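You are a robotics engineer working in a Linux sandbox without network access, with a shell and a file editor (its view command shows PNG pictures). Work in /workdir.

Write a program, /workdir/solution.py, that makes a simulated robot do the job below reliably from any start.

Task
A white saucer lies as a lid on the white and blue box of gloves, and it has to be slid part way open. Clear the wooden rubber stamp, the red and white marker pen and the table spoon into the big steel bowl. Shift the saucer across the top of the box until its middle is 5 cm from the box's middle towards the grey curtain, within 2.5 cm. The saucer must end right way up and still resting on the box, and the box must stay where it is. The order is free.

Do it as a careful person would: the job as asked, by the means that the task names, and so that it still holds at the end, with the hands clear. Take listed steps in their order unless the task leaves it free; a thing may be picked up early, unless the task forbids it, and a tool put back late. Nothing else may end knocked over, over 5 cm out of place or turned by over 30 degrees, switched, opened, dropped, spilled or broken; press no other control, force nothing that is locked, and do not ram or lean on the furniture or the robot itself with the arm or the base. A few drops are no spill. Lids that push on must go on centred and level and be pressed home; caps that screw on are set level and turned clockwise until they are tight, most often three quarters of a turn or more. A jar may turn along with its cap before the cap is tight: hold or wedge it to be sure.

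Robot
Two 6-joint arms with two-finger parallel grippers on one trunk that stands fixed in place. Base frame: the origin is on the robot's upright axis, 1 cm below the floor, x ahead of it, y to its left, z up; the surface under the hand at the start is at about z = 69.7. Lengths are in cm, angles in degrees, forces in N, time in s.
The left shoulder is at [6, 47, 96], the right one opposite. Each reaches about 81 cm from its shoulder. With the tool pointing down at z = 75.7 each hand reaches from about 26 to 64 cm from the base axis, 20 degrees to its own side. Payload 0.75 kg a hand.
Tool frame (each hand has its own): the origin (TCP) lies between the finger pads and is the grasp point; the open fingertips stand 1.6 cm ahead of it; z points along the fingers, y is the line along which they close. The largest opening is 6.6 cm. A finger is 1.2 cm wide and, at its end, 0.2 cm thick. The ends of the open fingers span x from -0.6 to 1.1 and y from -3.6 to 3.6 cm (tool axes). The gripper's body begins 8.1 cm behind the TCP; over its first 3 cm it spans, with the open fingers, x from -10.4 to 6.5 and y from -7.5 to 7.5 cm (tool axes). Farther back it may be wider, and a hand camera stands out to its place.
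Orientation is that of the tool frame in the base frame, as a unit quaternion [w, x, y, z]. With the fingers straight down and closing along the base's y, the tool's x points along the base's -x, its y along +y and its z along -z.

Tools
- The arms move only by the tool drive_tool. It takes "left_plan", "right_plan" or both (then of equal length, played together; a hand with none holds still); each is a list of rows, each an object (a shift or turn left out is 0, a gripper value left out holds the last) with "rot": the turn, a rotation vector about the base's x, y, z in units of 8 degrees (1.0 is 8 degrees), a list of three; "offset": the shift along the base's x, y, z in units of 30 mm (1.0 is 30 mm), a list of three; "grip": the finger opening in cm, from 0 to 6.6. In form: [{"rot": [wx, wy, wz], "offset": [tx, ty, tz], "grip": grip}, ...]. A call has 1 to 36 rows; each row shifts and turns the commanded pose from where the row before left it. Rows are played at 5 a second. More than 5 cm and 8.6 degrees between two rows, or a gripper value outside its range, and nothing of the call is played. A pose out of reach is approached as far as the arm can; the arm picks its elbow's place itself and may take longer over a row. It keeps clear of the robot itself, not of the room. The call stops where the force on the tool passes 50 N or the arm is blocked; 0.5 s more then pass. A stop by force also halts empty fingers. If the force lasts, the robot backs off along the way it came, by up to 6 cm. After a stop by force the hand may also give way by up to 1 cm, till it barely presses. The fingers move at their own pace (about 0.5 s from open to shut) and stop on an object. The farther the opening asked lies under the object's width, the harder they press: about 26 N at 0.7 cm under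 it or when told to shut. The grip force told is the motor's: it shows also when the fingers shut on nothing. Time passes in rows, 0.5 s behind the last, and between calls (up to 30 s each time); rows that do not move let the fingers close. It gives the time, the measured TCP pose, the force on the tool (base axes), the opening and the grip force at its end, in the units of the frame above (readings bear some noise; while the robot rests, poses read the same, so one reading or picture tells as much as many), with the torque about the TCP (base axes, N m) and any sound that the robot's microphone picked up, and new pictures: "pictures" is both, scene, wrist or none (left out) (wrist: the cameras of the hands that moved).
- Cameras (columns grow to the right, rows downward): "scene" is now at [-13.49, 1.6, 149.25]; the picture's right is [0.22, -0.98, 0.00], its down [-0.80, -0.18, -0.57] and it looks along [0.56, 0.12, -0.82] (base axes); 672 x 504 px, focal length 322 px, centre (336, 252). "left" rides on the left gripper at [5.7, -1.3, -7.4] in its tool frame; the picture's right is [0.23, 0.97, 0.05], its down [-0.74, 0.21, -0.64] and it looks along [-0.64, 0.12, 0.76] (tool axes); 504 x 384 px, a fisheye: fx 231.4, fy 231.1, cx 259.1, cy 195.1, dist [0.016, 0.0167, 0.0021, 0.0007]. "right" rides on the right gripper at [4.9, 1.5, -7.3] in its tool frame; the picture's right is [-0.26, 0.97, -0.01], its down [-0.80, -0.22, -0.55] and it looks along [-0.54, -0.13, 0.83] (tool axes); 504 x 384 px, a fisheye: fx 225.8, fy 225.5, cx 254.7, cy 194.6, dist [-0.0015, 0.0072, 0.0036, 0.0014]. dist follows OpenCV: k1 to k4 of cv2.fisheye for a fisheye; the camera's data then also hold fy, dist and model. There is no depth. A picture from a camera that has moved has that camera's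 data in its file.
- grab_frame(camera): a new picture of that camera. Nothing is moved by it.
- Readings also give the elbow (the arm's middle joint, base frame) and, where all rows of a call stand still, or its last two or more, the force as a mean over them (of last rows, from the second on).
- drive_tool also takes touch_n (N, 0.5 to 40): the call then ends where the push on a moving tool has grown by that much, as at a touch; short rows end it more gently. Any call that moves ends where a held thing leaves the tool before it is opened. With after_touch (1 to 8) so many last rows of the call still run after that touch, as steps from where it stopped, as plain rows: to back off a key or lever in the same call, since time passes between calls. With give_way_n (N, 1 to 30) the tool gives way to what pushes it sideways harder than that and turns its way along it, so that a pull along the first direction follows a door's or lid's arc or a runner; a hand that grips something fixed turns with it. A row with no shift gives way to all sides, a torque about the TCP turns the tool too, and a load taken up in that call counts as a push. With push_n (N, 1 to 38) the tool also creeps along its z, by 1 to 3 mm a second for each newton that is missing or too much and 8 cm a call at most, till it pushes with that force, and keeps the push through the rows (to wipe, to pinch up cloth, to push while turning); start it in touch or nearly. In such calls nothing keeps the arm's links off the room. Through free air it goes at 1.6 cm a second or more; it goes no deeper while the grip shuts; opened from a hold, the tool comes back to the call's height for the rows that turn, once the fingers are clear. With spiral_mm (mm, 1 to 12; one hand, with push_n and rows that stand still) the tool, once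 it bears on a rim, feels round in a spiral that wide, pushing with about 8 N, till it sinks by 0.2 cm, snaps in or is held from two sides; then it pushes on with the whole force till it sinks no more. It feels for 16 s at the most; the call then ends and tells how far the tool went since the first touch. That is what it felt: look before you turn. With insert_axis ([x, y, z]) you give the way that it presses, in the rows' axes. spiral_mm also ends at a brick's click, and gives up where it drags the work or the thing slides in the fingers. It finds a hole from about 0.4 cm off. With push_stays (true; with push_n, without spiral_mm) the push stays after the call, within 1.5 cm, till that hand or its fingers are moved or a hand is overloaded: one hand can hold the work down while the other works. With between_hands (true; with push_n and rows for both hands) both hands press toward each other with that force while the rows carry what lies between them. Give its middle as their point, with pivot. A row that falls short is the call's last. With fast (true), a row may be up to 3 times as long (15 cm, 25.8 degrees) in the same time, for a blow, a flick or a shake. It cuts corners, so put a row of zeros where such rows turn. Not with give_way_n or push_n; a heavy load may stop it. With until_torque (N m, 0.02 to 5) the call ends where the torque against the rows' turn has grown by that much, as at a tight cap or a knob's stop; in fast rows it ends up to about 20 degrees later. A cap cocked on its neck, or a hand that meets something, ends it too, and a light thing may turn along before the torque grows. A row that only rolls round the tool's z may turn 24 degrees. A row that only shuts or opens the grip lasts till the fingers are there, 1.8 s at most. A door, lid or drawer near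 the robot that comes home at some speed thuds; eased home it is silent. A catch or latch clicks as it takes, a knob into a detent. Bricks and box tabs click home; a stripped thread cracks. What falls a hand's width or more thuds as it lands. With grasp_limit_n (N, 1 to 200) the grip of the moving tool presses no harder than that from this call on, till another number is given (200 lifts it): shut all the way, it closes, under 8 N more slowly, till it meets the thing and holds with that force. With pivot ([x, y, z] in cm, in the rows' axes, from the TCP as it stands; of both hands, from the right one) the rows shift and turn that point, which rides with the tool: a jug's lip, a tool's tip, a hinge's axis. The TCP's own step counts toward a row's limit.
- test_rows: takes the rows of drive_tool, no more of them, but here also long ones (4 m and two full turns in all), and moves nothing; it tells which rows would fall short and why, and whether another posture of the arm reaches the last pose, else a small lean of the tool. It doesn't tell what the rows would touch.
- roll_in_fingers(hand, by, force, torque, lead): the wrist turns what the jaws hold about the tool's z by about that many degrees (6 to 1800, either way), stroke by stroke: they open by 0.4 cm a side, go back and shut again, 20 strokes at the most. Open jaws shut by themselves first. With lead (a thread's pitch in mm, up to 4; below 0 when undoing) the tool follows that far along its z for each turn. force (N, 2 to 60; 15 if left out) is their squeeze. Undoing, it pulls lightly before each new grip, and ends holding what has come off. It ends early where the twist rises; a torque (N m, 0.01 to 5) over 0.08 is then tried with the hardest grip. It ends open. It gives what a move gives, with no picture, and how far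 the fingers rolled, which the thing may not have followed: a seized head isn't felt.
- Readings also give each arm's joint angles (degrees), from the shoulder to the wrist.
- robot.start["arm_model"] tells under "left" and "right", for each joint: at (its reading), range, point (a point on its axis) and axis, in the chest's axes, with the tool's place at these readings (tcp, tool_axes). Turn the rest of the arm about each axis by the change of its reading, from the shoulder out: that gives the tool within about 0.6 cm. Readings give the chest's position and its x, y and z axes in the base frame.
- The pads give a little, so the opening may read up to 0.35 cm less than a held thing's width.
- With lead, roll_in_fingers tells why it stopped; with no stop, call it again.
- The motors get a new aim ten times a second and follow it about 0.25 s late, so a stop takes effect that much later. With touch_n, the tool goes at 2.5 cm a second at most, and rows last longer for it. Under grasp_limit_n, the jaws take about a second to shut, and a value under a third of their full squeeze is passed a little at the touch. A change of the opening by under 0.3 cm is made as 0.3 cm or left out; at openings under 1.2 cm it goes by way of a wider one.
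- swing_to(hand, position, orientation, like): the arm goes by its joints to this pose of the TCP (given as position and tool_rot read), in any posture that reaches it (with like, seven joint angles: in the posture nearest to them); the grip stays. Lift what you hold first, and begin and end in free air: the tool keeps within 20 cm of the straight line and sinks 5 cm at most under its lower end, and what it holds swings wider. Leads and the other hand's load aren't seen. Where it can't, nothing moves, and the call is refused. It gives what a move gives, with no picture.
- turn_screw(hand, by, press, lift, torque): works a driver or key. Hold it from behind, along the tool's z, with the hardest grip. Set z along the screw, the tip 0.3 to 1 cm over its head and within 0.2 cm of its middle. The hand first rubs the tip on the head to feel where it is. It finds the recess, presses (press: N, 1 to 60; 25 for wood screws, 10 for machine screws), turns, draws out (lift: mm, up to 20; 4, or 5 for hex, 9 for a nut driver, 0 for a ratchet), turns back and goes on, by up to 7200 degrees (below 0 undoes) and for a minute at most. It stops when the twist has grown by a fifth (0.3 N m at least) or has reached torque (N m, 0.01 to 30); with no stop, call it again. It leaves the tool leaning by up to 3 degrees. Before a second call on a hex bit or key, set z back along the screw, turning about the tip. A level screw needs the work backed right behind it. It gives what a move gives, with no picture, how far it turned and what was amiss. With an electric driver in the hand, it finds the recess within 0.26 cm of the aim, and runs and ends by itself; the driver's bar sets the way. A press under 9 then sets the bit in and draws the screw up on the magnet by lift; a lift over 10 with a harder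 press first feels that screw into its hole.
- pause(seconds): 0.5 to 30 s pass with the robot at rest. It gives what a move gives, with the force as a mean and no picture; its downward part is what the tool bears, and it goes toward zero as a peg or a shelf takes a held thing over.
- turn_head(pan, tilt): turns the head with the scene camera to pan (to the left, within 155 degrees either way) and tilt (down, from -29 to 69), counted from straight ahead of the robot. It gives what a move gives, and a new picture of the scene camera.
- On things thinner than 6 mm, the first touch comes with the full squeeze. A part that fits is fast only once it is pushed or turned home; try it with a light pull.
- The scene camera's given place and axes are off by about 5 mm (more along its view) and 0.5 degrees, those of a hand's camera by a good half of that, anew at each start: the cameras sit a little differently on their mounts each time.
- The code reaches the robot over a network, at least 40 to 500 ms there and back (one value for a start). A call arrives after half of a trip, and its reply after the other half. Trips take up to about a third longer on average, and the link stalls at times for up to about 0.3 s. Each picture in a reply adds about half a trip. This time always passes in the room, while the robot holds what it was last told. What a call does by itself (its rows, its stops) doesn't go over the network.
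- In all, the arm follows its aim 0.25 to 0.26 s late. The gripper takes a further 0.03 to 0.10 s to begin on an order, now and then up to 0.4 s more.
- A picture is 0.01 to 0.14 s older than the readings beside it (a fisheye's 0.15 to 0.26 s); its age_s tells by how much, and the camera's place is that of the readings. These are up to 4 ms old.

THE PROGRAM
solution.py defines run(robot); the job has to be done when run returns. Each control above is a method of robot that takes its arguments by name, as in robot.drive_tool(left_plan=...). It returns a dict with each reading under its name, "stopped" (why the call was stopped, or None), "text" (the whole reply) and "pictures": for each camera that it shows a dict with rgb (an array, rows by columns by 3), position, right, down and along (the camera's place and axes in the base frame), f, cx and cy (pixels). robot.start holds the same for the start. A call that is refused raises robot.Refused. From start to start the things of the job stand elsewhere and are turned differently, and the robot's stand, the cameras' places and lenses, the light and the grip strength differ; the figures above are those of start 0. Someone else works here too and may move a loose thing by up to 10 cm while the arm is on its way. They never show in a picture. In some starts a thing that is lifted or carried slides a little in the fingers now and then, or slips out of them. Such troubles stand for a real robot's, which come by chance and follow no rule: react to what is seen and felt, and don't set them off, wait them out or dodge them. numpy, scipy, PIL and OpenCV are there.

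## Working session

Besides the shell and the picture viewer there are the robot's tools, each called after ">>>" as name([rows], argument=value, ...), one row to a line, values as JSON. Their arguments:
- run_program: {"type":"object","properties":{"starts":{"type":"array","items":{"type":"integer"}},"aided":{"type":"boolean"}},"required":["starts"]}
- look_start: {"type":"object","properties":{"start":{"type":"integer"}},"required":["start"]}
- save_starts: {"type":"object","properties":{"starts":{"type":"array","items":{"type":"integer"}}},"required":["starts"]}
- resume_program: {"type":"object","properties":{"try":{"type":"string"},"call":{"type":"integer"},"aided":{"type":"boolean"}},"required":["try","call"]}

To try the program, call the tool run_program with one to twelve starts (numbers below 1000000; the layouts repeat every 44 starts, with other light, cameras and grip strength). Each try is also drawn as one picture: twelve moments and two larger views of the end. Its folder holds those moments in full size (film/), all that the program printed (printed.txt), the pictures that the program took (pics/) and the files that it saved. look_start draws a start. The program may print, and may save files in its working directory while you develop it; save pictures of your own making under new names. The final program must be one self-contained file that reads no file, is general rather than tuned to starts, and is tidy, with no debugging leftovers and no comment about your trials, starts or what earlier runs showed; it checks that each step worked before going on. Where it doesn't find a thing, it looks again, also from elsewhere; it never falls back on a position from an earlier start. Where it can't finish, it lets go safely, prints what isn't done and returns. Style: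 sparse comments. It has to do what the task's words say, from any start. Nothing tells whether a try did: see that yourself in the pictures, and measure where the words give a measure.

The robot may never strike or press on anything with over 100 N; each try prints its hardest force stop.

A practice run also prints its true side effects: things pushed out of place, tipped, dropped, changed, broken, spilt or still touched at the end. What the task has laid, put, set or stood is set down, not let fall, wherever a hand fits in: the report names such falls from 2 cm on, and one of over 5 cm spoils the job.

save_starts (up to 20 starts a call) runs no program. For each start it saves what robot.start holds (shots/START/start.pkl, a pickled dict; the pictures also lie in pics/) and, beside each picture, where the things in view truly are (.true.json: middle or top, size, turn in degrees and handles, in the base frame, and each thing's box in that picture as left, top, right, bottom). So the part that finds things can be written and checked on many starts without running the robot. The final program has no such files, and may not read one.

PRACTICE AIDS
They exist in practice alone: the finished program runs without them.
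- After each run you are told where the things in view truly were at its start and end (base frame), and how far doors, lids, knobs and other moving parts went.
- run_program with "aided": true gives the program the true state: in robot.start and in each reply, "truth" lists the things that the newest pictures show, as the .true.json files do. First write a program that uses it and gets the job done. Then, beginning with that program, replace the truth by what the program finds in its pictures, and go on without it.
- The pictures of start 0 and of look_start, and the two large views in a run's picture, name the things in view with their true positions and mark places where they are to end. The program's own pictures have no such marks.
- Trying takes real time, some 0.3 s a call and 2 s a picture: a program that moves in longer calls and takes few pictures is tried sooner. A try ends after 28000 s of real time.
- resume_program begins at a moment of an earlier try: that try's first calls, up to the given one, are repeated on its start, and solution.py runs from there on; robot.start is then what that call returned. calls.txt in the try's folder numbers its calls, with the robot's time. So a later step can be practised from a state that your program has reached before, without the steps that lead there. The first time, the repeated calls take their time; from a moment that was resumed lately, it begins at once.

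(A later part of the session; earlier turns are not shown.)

```bash
cd /workdir/dev && wc -l *.py && cat p1_vision.py
```

```text
   29 collect.py
   76 common.py
   32 logger.py
   16 mont.py
  273 p1_vision.py
  193 p2_hand.py
  581 p3_job.py
   12 summ.py
   17 t1.py
   25 t2.py
   11 t3.py
   24 t4.py
   18 t5.py
 1307 total
"""Clear the stamp, marker and spoon into the steel bowl, then slide the saucer part way open."""
from dataclasses import dataclass, replace

import cv2
import numpy as np
from scipy.spatial.transform import Rotation

# Nominal sizes in cm; their common scale and the table's height are measured at run time.
BOX = np.array([20.5, 11.6, 6.3])
SAUCER_R, SAUCER_H = 6.2, 1.65
BOWL_R = np.array([4.3, 7.0, 9.0, 10.7, 12.45])
BOWL_H = np.array([0.4, 2.0, 4.2, 7.0, 11.8])
TUB_FOOT_R, TUB_R, TUB_H = 9.5, 12.3, 23.0
KNOB_R, KNOB_H = 1.45, 5.95

EDGE_BINS = 12
UNSEEN = np.float32(0.4)
CLOTH, SOLID, RED, WOOD, WHITE, METAL = range(EDGE_BINS, EDGE_BINS + 6)


def heading(deg):
    return np.array([np.cos(np.radians(deg)), np.sin(np.radians(deg))])


def bearing(v):
    return np.degrees(np.arctan2(v[1], v[0]))


def turned(xy, deg):
    c, s = heading(deg)
    return np.asarray(xy, float) @ np.array([[c, s], [-s, c]])


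def wrap(deg, period=360):
    return (deg + period / 2) % period - period / 2


def norm(v):
    return np.linalg.norm(v, axis=-1)


def ramp(v, low, high):
    return np.clip((v - low) / (high - low), 0, 1)


def span(reach, step):
    n = int(round(reach / step))
    return np.arange(-n, n + 1) * step


# ---------------------------------------------------------------- how the things look
# A model is a table of rows (x, y, z, weight, cue); the cue is a colour class or,
# below EDGE_BINS, the direction of an edge's normal.

def patch(xy, z, cue, weight):
    xy = np.asarray(xy, float)
    one = np.ones(len(xy))
    return np.c_[xy, z * one, weight / len(xy) * one, cue * one]


def outline(xy, z, weight):
    along = np.gradient(np.asarray(xy, float), axis=0)
    return patch(xy, z, (bearing(along.T) + 90) % 180 / 180 * EDGE_BINS % EDGE_BINS, weight)


def oval(rx, n, x=0.0, ry=None, arc=(0, 360)):
    a = arc[0] + (np.arange(n) + 0.5) / n * (arc[1] - arc[0])
    return heading(a).T * [rx, ry or rx] + [x, 0]


def line(a, b, n):
    return np.linspace(a, b, n)


def mirrored(xy):
    return np.r_[xy, xy * [1, -1]]


def frame(a, b, n):
    return np.r_[mirrored(line((-a, b), (a, b), n)), line((a, -b), (a, b), n), line((-a, -b), (-a, b), n)]


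def sides(xy, z, weight):
    return np.r_[outline(xy, z, weight / 2), outline(xy * [1, -1], z, weight / 2)]


def box_model():
    a, b, h = 10.0, 5.65, BOX[2]
    return np.r_[sides(line((-a, b), (a, b), 14), h, 0.3),
                 outline(line((a, -b), (a, b), 8), h, 0.15), outline(line((-a, -b), (-a, b), 8), h, 0.15),
                 patch(frame(a - 0.6, b - 0.6, 7), h, SOLID, 0.15), patch(frame(a - 0.6, b - 0.6, 4), 1, SOLID, 0.05),
                 patch(frame(a + 1, b + 1, 7), h, CLOTH, 0.15), patch(frame(a + 1, b + 1, 4), 0, CLOTH, 0.05)]


def marker_model():
    z = 0.85
    cap, body = line((2.3, 0.4), (6, 0.4), 5), line((-5.1, 0.35), (1.3, 0.35), 6)
    return np.r_[patch(mirrored(cap), z, RED, 0.3), patch([(-6.05, -0.25), (-6.05, 0.25)], z, RED, 0.15),
                 patch(mirrored(body), z, WHITE, 0.15), patch(mirrored(cap + [0, 0.85]), z, RED, -0.2),
                 sides(cap + [0, 0.45], z, 0.14), sides(body + [0, 0.45], z, 0.1),
                 sides(line((-6.2, 0.7), (-5.8, 0.7), 2), z, 0.06),
                 np.concatenate([outline([(x, -0.3), (x, 0.3)], z, 0.025) for x in (-6.45, -5.6, 1.8, 6.45)])]


def spoon_model():
    x = np.linspace(-8.3, 2.5, 13)
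    half = np.interp(x, [-8.3, -5, 0], [0.55, 0.43, 0.27])
    z = np.interp(x, [-9, -5, -1, 2.5], [0.1, 0.45, 1.1, 1.6])
    return np.r_[sides(np.c_[x, half], z, 0.35), outline(oval(2.87, 16, 6.05, 1.8, (-160, 160)), 1.05, 0.27),
                 outline(oval(0.5, 3, -8.5, arc=(110, 250)), z[0], 0.05),
                 patch(np.c_[x, 0 * x], z, METAL, 0.17), patch(oval(2.0, 10, 6.05, 1.1), 1.05, METAL, 0.18),
                 patch(oval(3.7, 10, 6.05, 2.6, (-130, 130)), 1.05, METAL, -0.15),
                 patch(np.r_[mirrored(np.c_[x, half + 0.8][::2]), [(-9.9, 0)]], 0.7, METAL, -0.15)]


def stamp_model():
    return np.r_[outline(oval(KNOB_R, 16), KNOB_H, 0.25), patch(oval(KNOB_R - 0.4, 8), KNOB_H, WOOD, 0.35),
                 patch(oval(KNOB_R + 0.6, 10), KNOB_H, WOOD, -0.25),
                 sides(line((-2.5, 1.4), (2.5, 1.4), 6), 1.8, 0.15),
                 outline(line((2.85, -1), (2.85, 1), 3), 1.8, 0.05), outline(line((-2.85, -1), (-2.85, 1), 3), 1.8, 0.05),
                 patch(frame(2.4, 1.0, 3), 1.8, WOOD, 0.35), patch(frame(3.7, 2.2, 4), 1.5, WOOD, -0.25)]


def fallen_stamp_model():
    z, knob = 1.45, 2.25
    block = frame(0.45, 2.4, 4) - [2.6, 0]
    beside = mirrored(np.array([(-0.7, 2.3), (-2.6, 3.7), (-4.7, 1), (-4.7, 2.5), (0, 1.8)]))
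    return np.r_[outline(oval(KNOB_R, 10, knob, arc=(-130, 130)), z, 0.2),
                 outline(line((-3.6, -2.5), (-3.6, 2.5), 5), z, 0.1), sides(line((-3.3, 2.9), (-2.1, 2.9), 2), z, 0.08),
                 patch(oval(KNOB_R - 0.4, 8, knob), z, WOOD, 0.25), patch(block, z, WOOD, 0.3),
                 patch(line((-1.5, 0), (0.5, 0), 3), z, WOOD, 0.12),
                 patch(np.r_[oval(KNOB_R + 0.6, 8, knob, arc=(-120, 120)), beside], z, WOOD, -0.5)]


def tub_model():
    wall = [patch(oval(TUB_FOOT_R - 1 + (TUB_R - TUB_FOOT_R) * k, 14), TUB_H * k, SOLID, 0.12) for k in (0.05, 0.3, 0.6)]
    return np.r_[outline(oval(TUB_FOOT_R, 20, arc=(70, 250)), 0.3, 0.3), outline(oval(TUB_R, 30), TUB_H, 0.2),
                 np.concatenate(wall), patch(oval(TUB_FOOT_R + 1.2, 12, arc=(90, 220)), 0, CLOTH, 0.14)]


MODELS = {
    'fingertips': np.r_[sides(line((-0.5, 3.3), (0.1, 3.3), 6), 0, 0.5), sides(line((-0.55, 3.45), (-0.25, 4.3), 6), 0, 0.5)],
    'box': box_model(), 'marker': marker_model(), 'spoon': spoon_model(), 'tub': tub_model(),
    'stamp': stamp_model(), 'fallen stamp': fallen_stamp_model(),
    'saucer': np.r_[outline(oval(SAUCER_R, 48), SAUCER_H, 0.7), patch(oval(SAUCER_R - 0.7, 24), SAUCER_H, WHITE, 0.3)],
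    'bowl': np.r_[outline(oval(BOWL_R[-1], 60), BOWL_H[-1], 0.6), patch(oval(BOWL_R[-1] - 1, 30), BOWL_H[-1], SOLID, 0.25),
                  patch(oval(BOWL_R[-1] + 1, 30), BOWL_H[-1], CLOTH, 0.15), outline(oval(BOWL_R[0], 20), BOWL_H[0], 0.1)],
}


@dataclass
class Sighting:
    model: str
    xy: np.ndarray
    z: float  # of the surface that it rests on
    yaw: float = 0.0
    score: float = 0.0
    match: float = 0.0  # the score's share of what the part in view could reach

    def points(self, local):
        return np.c_[self.xy + turned(local[:, :2], self.yaw), self.z + local[:, 2]]


def greenness(rgb):
    r, g, b = np.log(rgb + 2).transpose(2, 0, 1)
    return (g - 0.7 * r - 0.3 * b) * ramp(g - b, -0.1, 0.0) * ramp(g - r, 0.0, 0.08)


class View:
    """One picture, in which models are looked for on level planes."""

    def __init__(self, picture, shift=0.0):
        self.lens = picture
        self.position = np.asarray(picture['position'], float) + shift
        self.axes = np.array([picture['right'], picture['down'], picture['along']], float).T
        self.rgb = cv2.GaussianBlur(np.asarray(picture['rgb'], np.float32), (0, 0), 0.6)
        self.shown = np.ones(self.rgb.shape[:2], np.float32)
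        darkest, brightest = self.rgb.min(2), self.rgb.max(2)
        pale = self.rgb[(darkest > 0.7 * brightest) & (darkest > 90) & (brightest < 250)]
        if len(pale) > 200:
            self.rgb /= np.median(pale / pale.mean(1, keepdims=True), axis=0)
        green = greenness(self.rgb)[brightest > 20]
        self.cloth_green = np.median(green[green > 0.12]) if (green > 0.12).sum() > 500 else 0.35

    def project(self, points):
        lens = self.lens
        c = (np.asarray(points) - self.position) @ self.axes
        if 'dist' in lens:
            r = norm(c[..., :2]) + 1e-9
            angle = np.arctan2(r, c[..., 2])
            gain = angle * np.polyval([*lens['dist'][::-1], 1], angle ** 2) / r
        else:
            gain = 1 / np.maximum(c[..., 2], 1e-3)
        pixels = c[..., :2] * gain[..., None] * [lens['f'], lens.get('fy', lens['f'])]
        return (pixels + [lens['cx'], lens['cy']]).astype(np.float32)

    def hide(self, points):
        hull = cv2.convexHull(np.round(self.project(points)).astype(np.int32))
        cv2.fillConvexPoly(self.shown, hull, 0)

    def cues(self, low, size, z, cell, slack):
        """Edge and colour maps of a level plane, indexed [cue, x, y]."""
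        x, y = np.meshgrid(*(low[i] + cell * np.arange(size[i]) for i in (0, 1)), indexing='ij')
        pixels = self.project(np.stack([x, y, np.full_like(x, z)], -1))
        rgb = cv2.remap(self.rgb, pixels, None, cv2.INTER_LINEAR, borderMode=cv2.BORDER_REPLICATE)
        shown = cv2.remap(self.shown, pixels, None, cv2.INTER_NEAREST)

        r, g, b = np.log(rgb + 6).transpose(2, 0, 1)
        cloth = ramp(greenness(rgb) / self.cloth_green, 0.3, 0.65)
        red = ramp(r - g, 0.25, 0.5) * ramp(r - g - 1.8 * (g - b), 0, 0.2)
        wood = ramp(r - b, 0.25, 0.45) * ramp(g - b, 0.12, 0.25) * ramp(r - g, -0.02, 0.06) * (1 - red)
        plain = (1 - cloth) * (1 - red) * (1 - wood)
        light = rgb.min(2)
        light = light / max(np.percentile(light, 97), 100)
        colours = [cloth, 1 - cloth, red, wood, plain * ramp(light, 0.45, 0.7), plain * ramp(-light, -0.75, -0.5)]

        pixel = (self.position[2] - z) / self.lens['f'] / cell
        sigma = max(0.7, 0.5 * pixel)
        smooth = cv2.GaussianBlur(np.sqrt(rgb + 10), (0, 0), sigma) * 100 * max(1.0, pixel)
        dy, dx = (cv2.Sobel(smooth, -1, i, 1 - i, scale=1 / 8) for i in (1, 0))
        best = np.hypot(dx, dy).argmax(2)[..., None]
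        dx, dy = (np.take_along_axis(d, best, 2)[..., 0] for d in (dx, dy))
        edge = (cv2.Canny(dy.astype(np.int16), dx.astype(np.int16), 8, 22, L2gradient=True) > 0) & (shown > 0)
        normal = np.degrees(np.arctan2(dy, dx))
        edges = []
        for k in range(EDGE_BINS):
            fits = edge & (np.abs(wrap(normal - k * 180 / EDGE_BINS, 180)) < 18)
            far = cv2.distanceTransform((~fits).astype(np.uint8), cv2.DIST_L2, 5)
            edges.append(np.exp(-0.5 * (np.minimum(far, 100) * cell / slack) ** 2))
        colours = [cv2.GaussianBlur(c, (0, 0), 0.5 * slack / cell) for c in colours]
        return np.where(shown > 0, edges + colours, UNSEEN).astype(np.float32)

    def scan(self, name, centre, reach, step, trials, allowed=None):
        """The best place of a model near centre for each trial (z, scale, yaw)."""
        model, eye = MODELS[name], self.position
        shifts = [span(r, step) for r in np.broadcast_to(reach, 2)]
        level = np.mean([z + scale * model[:, 2].mean() for z, scale, _ in trials])

        def spots(z, scale, yaw):
            xy = centre + turned(model[:, :2] * scale, yaw)
            zoom = (eye[2] - level) / (eye[2] - z - model[:, 2:3] * scale)
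            return [eye[i] + (xy[:, i:i + 1] + shifts[i] - eye[i]) * zoom for i in (0, 1)]

        places = [spots(*trial) for trial in trials]
        cell = min(step, 0.25)
        low = np.min([[p.min() for p in place] for place in places], 0) - 1
        high = np.max([[p.max() for p in place] for place in places], 0) + 1
        slack = max(step, 1.2 * (eye[2] - level) / self.lens['f'], 0.15)
        cues = self.cues(low, np.ceil((high - low) / cell).astype(int), level, cell, slack)
        grid = centre + np.stack(np.meshgrid(*shifts, indexing='ij'), -1)
        barred = 10.0 * ~allowed(grid) if allowed else 0
        found = []
        for (z, _, yaw), place in zip(trials, places):
            cue = np.where(model[:, 4] < EDGE_BINS, np.round(model[:, 4] + yaw / 180 * EDGE_BINS) % EDGE_BINS, model[:, 4])
            rows, cols = (np.round((place[i] - low[i]) / cell).astype(int) for i in (0, 1))
            values = cues[cue.astype(int)[:, None, None], rows[:, :, None], cols[:, None, :]]
            score = np.tensordot(model[:, 3].astype(np.float32), values, 1) - barred
            i, j = np.unravel_index(score.argmax(), score.shape)
            weights = model[:, 3] * (values[:, i, j] != UNSEEN)
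            match = weights @ values[:, i, j] / max(weights.clip(0).sum(), 0.5 * model[:, 3].clip(0).sum())
            found.append(Sighting(name, grid[i, j], z, yaw, score[i, j], match if score[i, j] > -5 else 0))
        return found

    def find(self, guess, scale, reach, turn=0, allowed=None):
        """Look for a model within reach (cm) and turn (degrees) of a guess: coarsely, then finely."""
        for reach, step, turns in ((reach, 0.4, span(turn, 5)), (0.8, 0.07, span(min(turn, 5), 1))):
            trials = [(guess.z, scale, guess.yaw + t) for t in turns]
            guess = best_of(self.scan(guess.model, guess.xy, reach, step, trials, allowed))
        return guess


def best_of(sightings):
    return max(sightings, key=lambda s: s.score)
```

```bash
cd /workdir/dev && cat p2_hand.py logger.py build.sh
```

```text
# ---------------------------------------------------------------- the hands
# A pose is (x, y, z, yaw, lean_x, lean_y): the point between the fingertips, the heading
# of a rod that the fingers would hold, and the way (in degrees) that the wrist leans.

TIP = np.array([0.3, 0.0, 1.6])
WRIST = np.array([0.0, 0.0, -20.0])
LINK = 30.28
REACH = 59.9
OPEN = 6.6
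DOWN = np.diag([-1.0, 1.0, -1.0])
UP = np.array([0, 0, 1.0, 0, 0, 0])


class Trouble(Exception):
    """A step did not work out."""


def tool_axes(poses):
    poses = np.asarray(poses, float)
    zero = 0 * poses[..., 3]
    lean = Rotation.from_rotvec(np.stack([-poses[..., 5], poses[..., 4], zero], -1), degrees=True)
    yaw = Rotation.from_rotvec(np.stack([zero, zero, poses[..., 3]], -1), degrees=True)
    return (lean * yaw).as_matrix() @ DOWN


def placed(poses, points):
    """Points of the tool frame in the base frame."""
    return poses[..., None, :3] + (np.atleast_2d(points) - TIP) @ np.swapaxes(tool_axes(poses), -1, -2)


def backed(poses, distance):
    return np.concatenate([poses[..., :3] - distance * tool_axes(poses)[..., 2], poses[..., 3:]], -1)


def finger(opening, side):
    """Points on the edges of one wedge-shaped finger, in the tool frame."""
    points = []
    for up in (0, 0.8, 1.6, 2.6, 4.0, 5.8):
        points += [(x, opening / 2 + y, 1.6 - up) for x in (0.9 + 0.28 * up, 0.3, -0.3 - 0.26 * up)
                   for y in (0.08 * up, 0.2 + 0.39 * up)]
    points += [(x, opening / 2 + y, z) for x, z in ((3.2, -4.6), (3.2, -6), (-2.2, -6.5)) for y in (0.5, 2.5)]
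    return np.array(points) * [1, side, 1]


class Hand:
    def __init__(self, job, side):
        self.job, self.side = job, side
        start = job.reply
        self.shoulder = np.array(start['chest position']) + start['arm_model'][side]['point'][1]
        self.pose = self.measured()
        self.held_width = None
        self.mount_errors = []

    def reading(self, name):
        return self.job.reply[f'{self.side}_{name}']

    @property
    def opening(self):
        return self.reading('opening')

    @property
    def axes(self):
        return Rotation.from_quat(np.roll(self.reading('tool_rot'), -1)).as_matrix()

    @property
    def tip(self):
        return self.reading('position') + self.axes @ TIP

    def measured(self):
        up = -self.axes[:, 2]
        lean = np.degrees(np.arccos(min(up[2], 1))) * up[:2] / (norm(up[:2]) + 1e-9)
        level = DOWN @ tool_axes(np.r_[0, 0, 0, 0, lean]).T @ self.axes
        return self.unwound(np.r_[self.tip, bearing(-level[:, 0]), lean])

    def roll(self, poses):
        return wrap(poses[..., 3] - bearing((poses[..., :2] - self.shoulder[:2]).T))

    def unwound(self, poses):
        """The same poses with the yaw in the range that the wrist can turn through."""
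        poses = np.array(poses, float)
        poses[..., 3] = bearing((poses[..., :2] - self.shoulder[:2]).T) + self.roll(poses)
        return poses

    def stretch(self, poses):
        return norm(placed(poses, WRIST)[..., 0, :] - self.shoulder)

    def within_reach(self, poses, reach=REACH):
        """The same poses, leaning towards the shoulder as far as the arm's length demands."""
        poses = np.array(poses, float)
        home = self.shoulder[:2] - poses[..., :2]
        home /= norm(home)[..., None]
        for _ in range(12):
            poses[..., 4:] += 2.5 * home * np.clip(self.stretch(poses) - reach, 0, 4)[..., None]
        return poses

    def forearm(self, poses):
        wrist = placed(poses, WRIST)
        out = wrist - self.shoulder
        length = norm(out)[..., None]
        across = np.array([0, 0, 1.0]) - out * out[..., 2:] / length ** 2
        rise = np.sqrt(np.maximum(LINK ** 2 - length ** 2 / 4, 0))
        elbow = self.shoulder + out / 2 + rise * across / norm(across)[..., None]
        return wrist + np.linspace(0, 1, 9)[:, None] * (elbow - wrist)

    def path(self, goals, pace):
        poses = [self.pose]
        for goal in goals:
            change = goal - poses[-1]
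            steps = max(1, norm(change[:3]) / pace, (abs(change[3]) + norm(change[4:])) / 6)
            poses += list(np.linspace(poses[-1], goal, int(np.ceil(steps)) + 1)[1:])
        return np.r_[[self.pose], self.within_reach(poses[1:])]

    def drive(self, rows, **options):
        self.job.reply = self.job.robot.drive_tool(**{f'{self.side}_plan': rows}, **options)
        return self.job.reply['stopped']

    def follow(self, *goals, pace=2.5, touch=None):
        """Move through the goals; with touch (N), stop at a contact and tell whether there was one."""
        poses = self.path(goals, pace)
        while True:
            turns = Rotation.from_matrix(tool_axes(poses))
            turns = (turns[1:] * turns[:-1].inv()).as_rotvec(degrees=True)
            wide = np.flatnonzero(norm(turns) > 8)
            if not len(wide):
                break
            poses = np.insert(poses, wide + 1, (poses[wide] + poses[wide + 1]) / 2, 0)
        shifts = np.diff(placed(poses, np.zeros(3))[:, 0], axis=0)
        rows = [{'offset': (s / 3).tolist(), 'rot': (t / 8).tolist()} for s, t in zip(shifts, turns)]
        for first in range(0, len(rows), 36):
            part = poses[first:first + 37]
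            stopped = self.drive(rows[first:first + 36], **({'touch_n': touch} if touch else {}))
            self.track(part, stopped)
            self.check_hold()
            if stopped and not touch:
                raise Trouble(stopped)
            if stopped:
                return True
        return False

    def track(self, poses, stopped):
        """Keep self.pose at the commanded pose, which a stop leaves somewhere on the way."""
        now = self.measured()
        weights = [1, 1, 1, 0.3, 0.3, 0.3]
        if stopped:
            poses = np.concatenate([np.linspace(a, b, 12) for a, b in zip(poses, poses[1:])])
            self.pose = poses[norm((poses - now) * weights).argmin()]
        else:
            self.pose = poses[-1]
        if norm((self.pose - now) * weights) > 3.5:
            self.pose = now

    def nudge(self, shift, **options):
        return self.follow(self.pose + np.r_[shift, 0, 0, 0], **options)

    def settle(self, goal, within=0.15):
        """Come down to the goal, making up for the joints' friction by the readings."""
        self.follow(goal + np.r_[np.clip(self.pose[:3] - self.tip, -0.8, 0.8), 0, 0, 0], pace=1.5)
        for _ in range(4):
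            error = goal[:3] - self.tip
            error[2] = min(error[2], 0)
            if norm(error[:2]) < within and error[2] > -2 * within:
                break
            self.nudge(error)

    def grip(self, opening):
        self.drive([{'grip': float(np.clip(opening, 0, OPEN))}, {}])

    def check_hold(self):
        if self.held_width is not None and self.opening < 0.3 * self.held_width:
            self.held_width = None
            raise Trouble('it slipped out of the fingers')

    def view(self):
        picture = self.job.robot.grab_frame(camera=self.side)['pictures'][self.side]
        if self.opening > OPEN - 0.2 and len(self.mount_errors) < 5:
            self.check_mount(picture)
        error = np.median(self.mount_errors, axis=0) if self.mount_errors else np.zeros(3)
        view = View(picture, -self.axes @ error)
        for side in (-1, 1):
            view.hide(self.reading('position') + finger(self.opening - 0.2, side) @ self.axes.T)
        view.shown = cv2.erode(view.shown, np.ones((7, 7)))
        return view

    def check_mount(self, picture):
        """Measure how far the fingertips appear from where the camera's data put them."""
        into = DOWN @ self.axes.T
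        local = dict(picture, position=into @ (picture['position'] - self.tip),
                     **{axis: into @ picture[axis] for axis in ('right', 'down', 'along')})
        tips = best_of(View(local).scan('fingertips', np.zeros(2), 0.7, 0.03, [(z, 1, 0) for z in span(0.8, 0.08)]))
        if tips.score > 0.7:
            self.mount_errors.append(DOWN @ np.r_[tips.xy, tips.z])


import pickle
_LOG=[]
def _fmt(a):
    if isinstance(a,Sighting): return f'<{a.model} {a.xy[0]:.1f},{a.xy[1]:.1f} z{a.z:.1f} y{a.yaw:.0f} s{a.score:.2f} m{a.match:.2f}>'
    if isinstance(a,(float,np.floating)): return f'{a:.2f}'
    return str(a)
def note(*a):
    _LOG.append(('note',{},tuple(_fmt(x) for x in a)))
    n=sum(1 for l in _LOG if l[0] not in('note','start'))
    open('notes.txt','a').write(f'{n} '+' '.join(_fmt(x) for x in a)+'\n')
_print=print
def print(*a): note('PRINT',*a); _print(*a)
class Logged:
    def __init__(self, robot):
        self._r=robot; self.start=robot.start; self.Refused=robot.Refused; _LOG.append(('start',{},robot.start))
    def __getattr__(self,n):
        f=getattr(self._r,n)
        def g(**k):
            r=f(**k); _LOG.append((n,k,r))
            for l in r['text'].split('\n'):
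                if 'sound' in l or 'heard' in l: note('SOUND',l)
            if r['stopped'] and 'as much as was asked' not in r['stopped']: note('STOP',r['stopped'])
            return r
        return g
_run=run
def run(robot):
    np.set_printoptions(precision=2,suppress=True,linewidth=200)
    L=Logged(robot)
    try: _run(L)
    finally: pickle.dump(_LOG,open('log.pkl','wb'))
cd /workdir/dev; cat p1_vision.py p2_hand.py p3_job.py logger.py > ../solution.py; python3 -m py_compile ../solution.py
```

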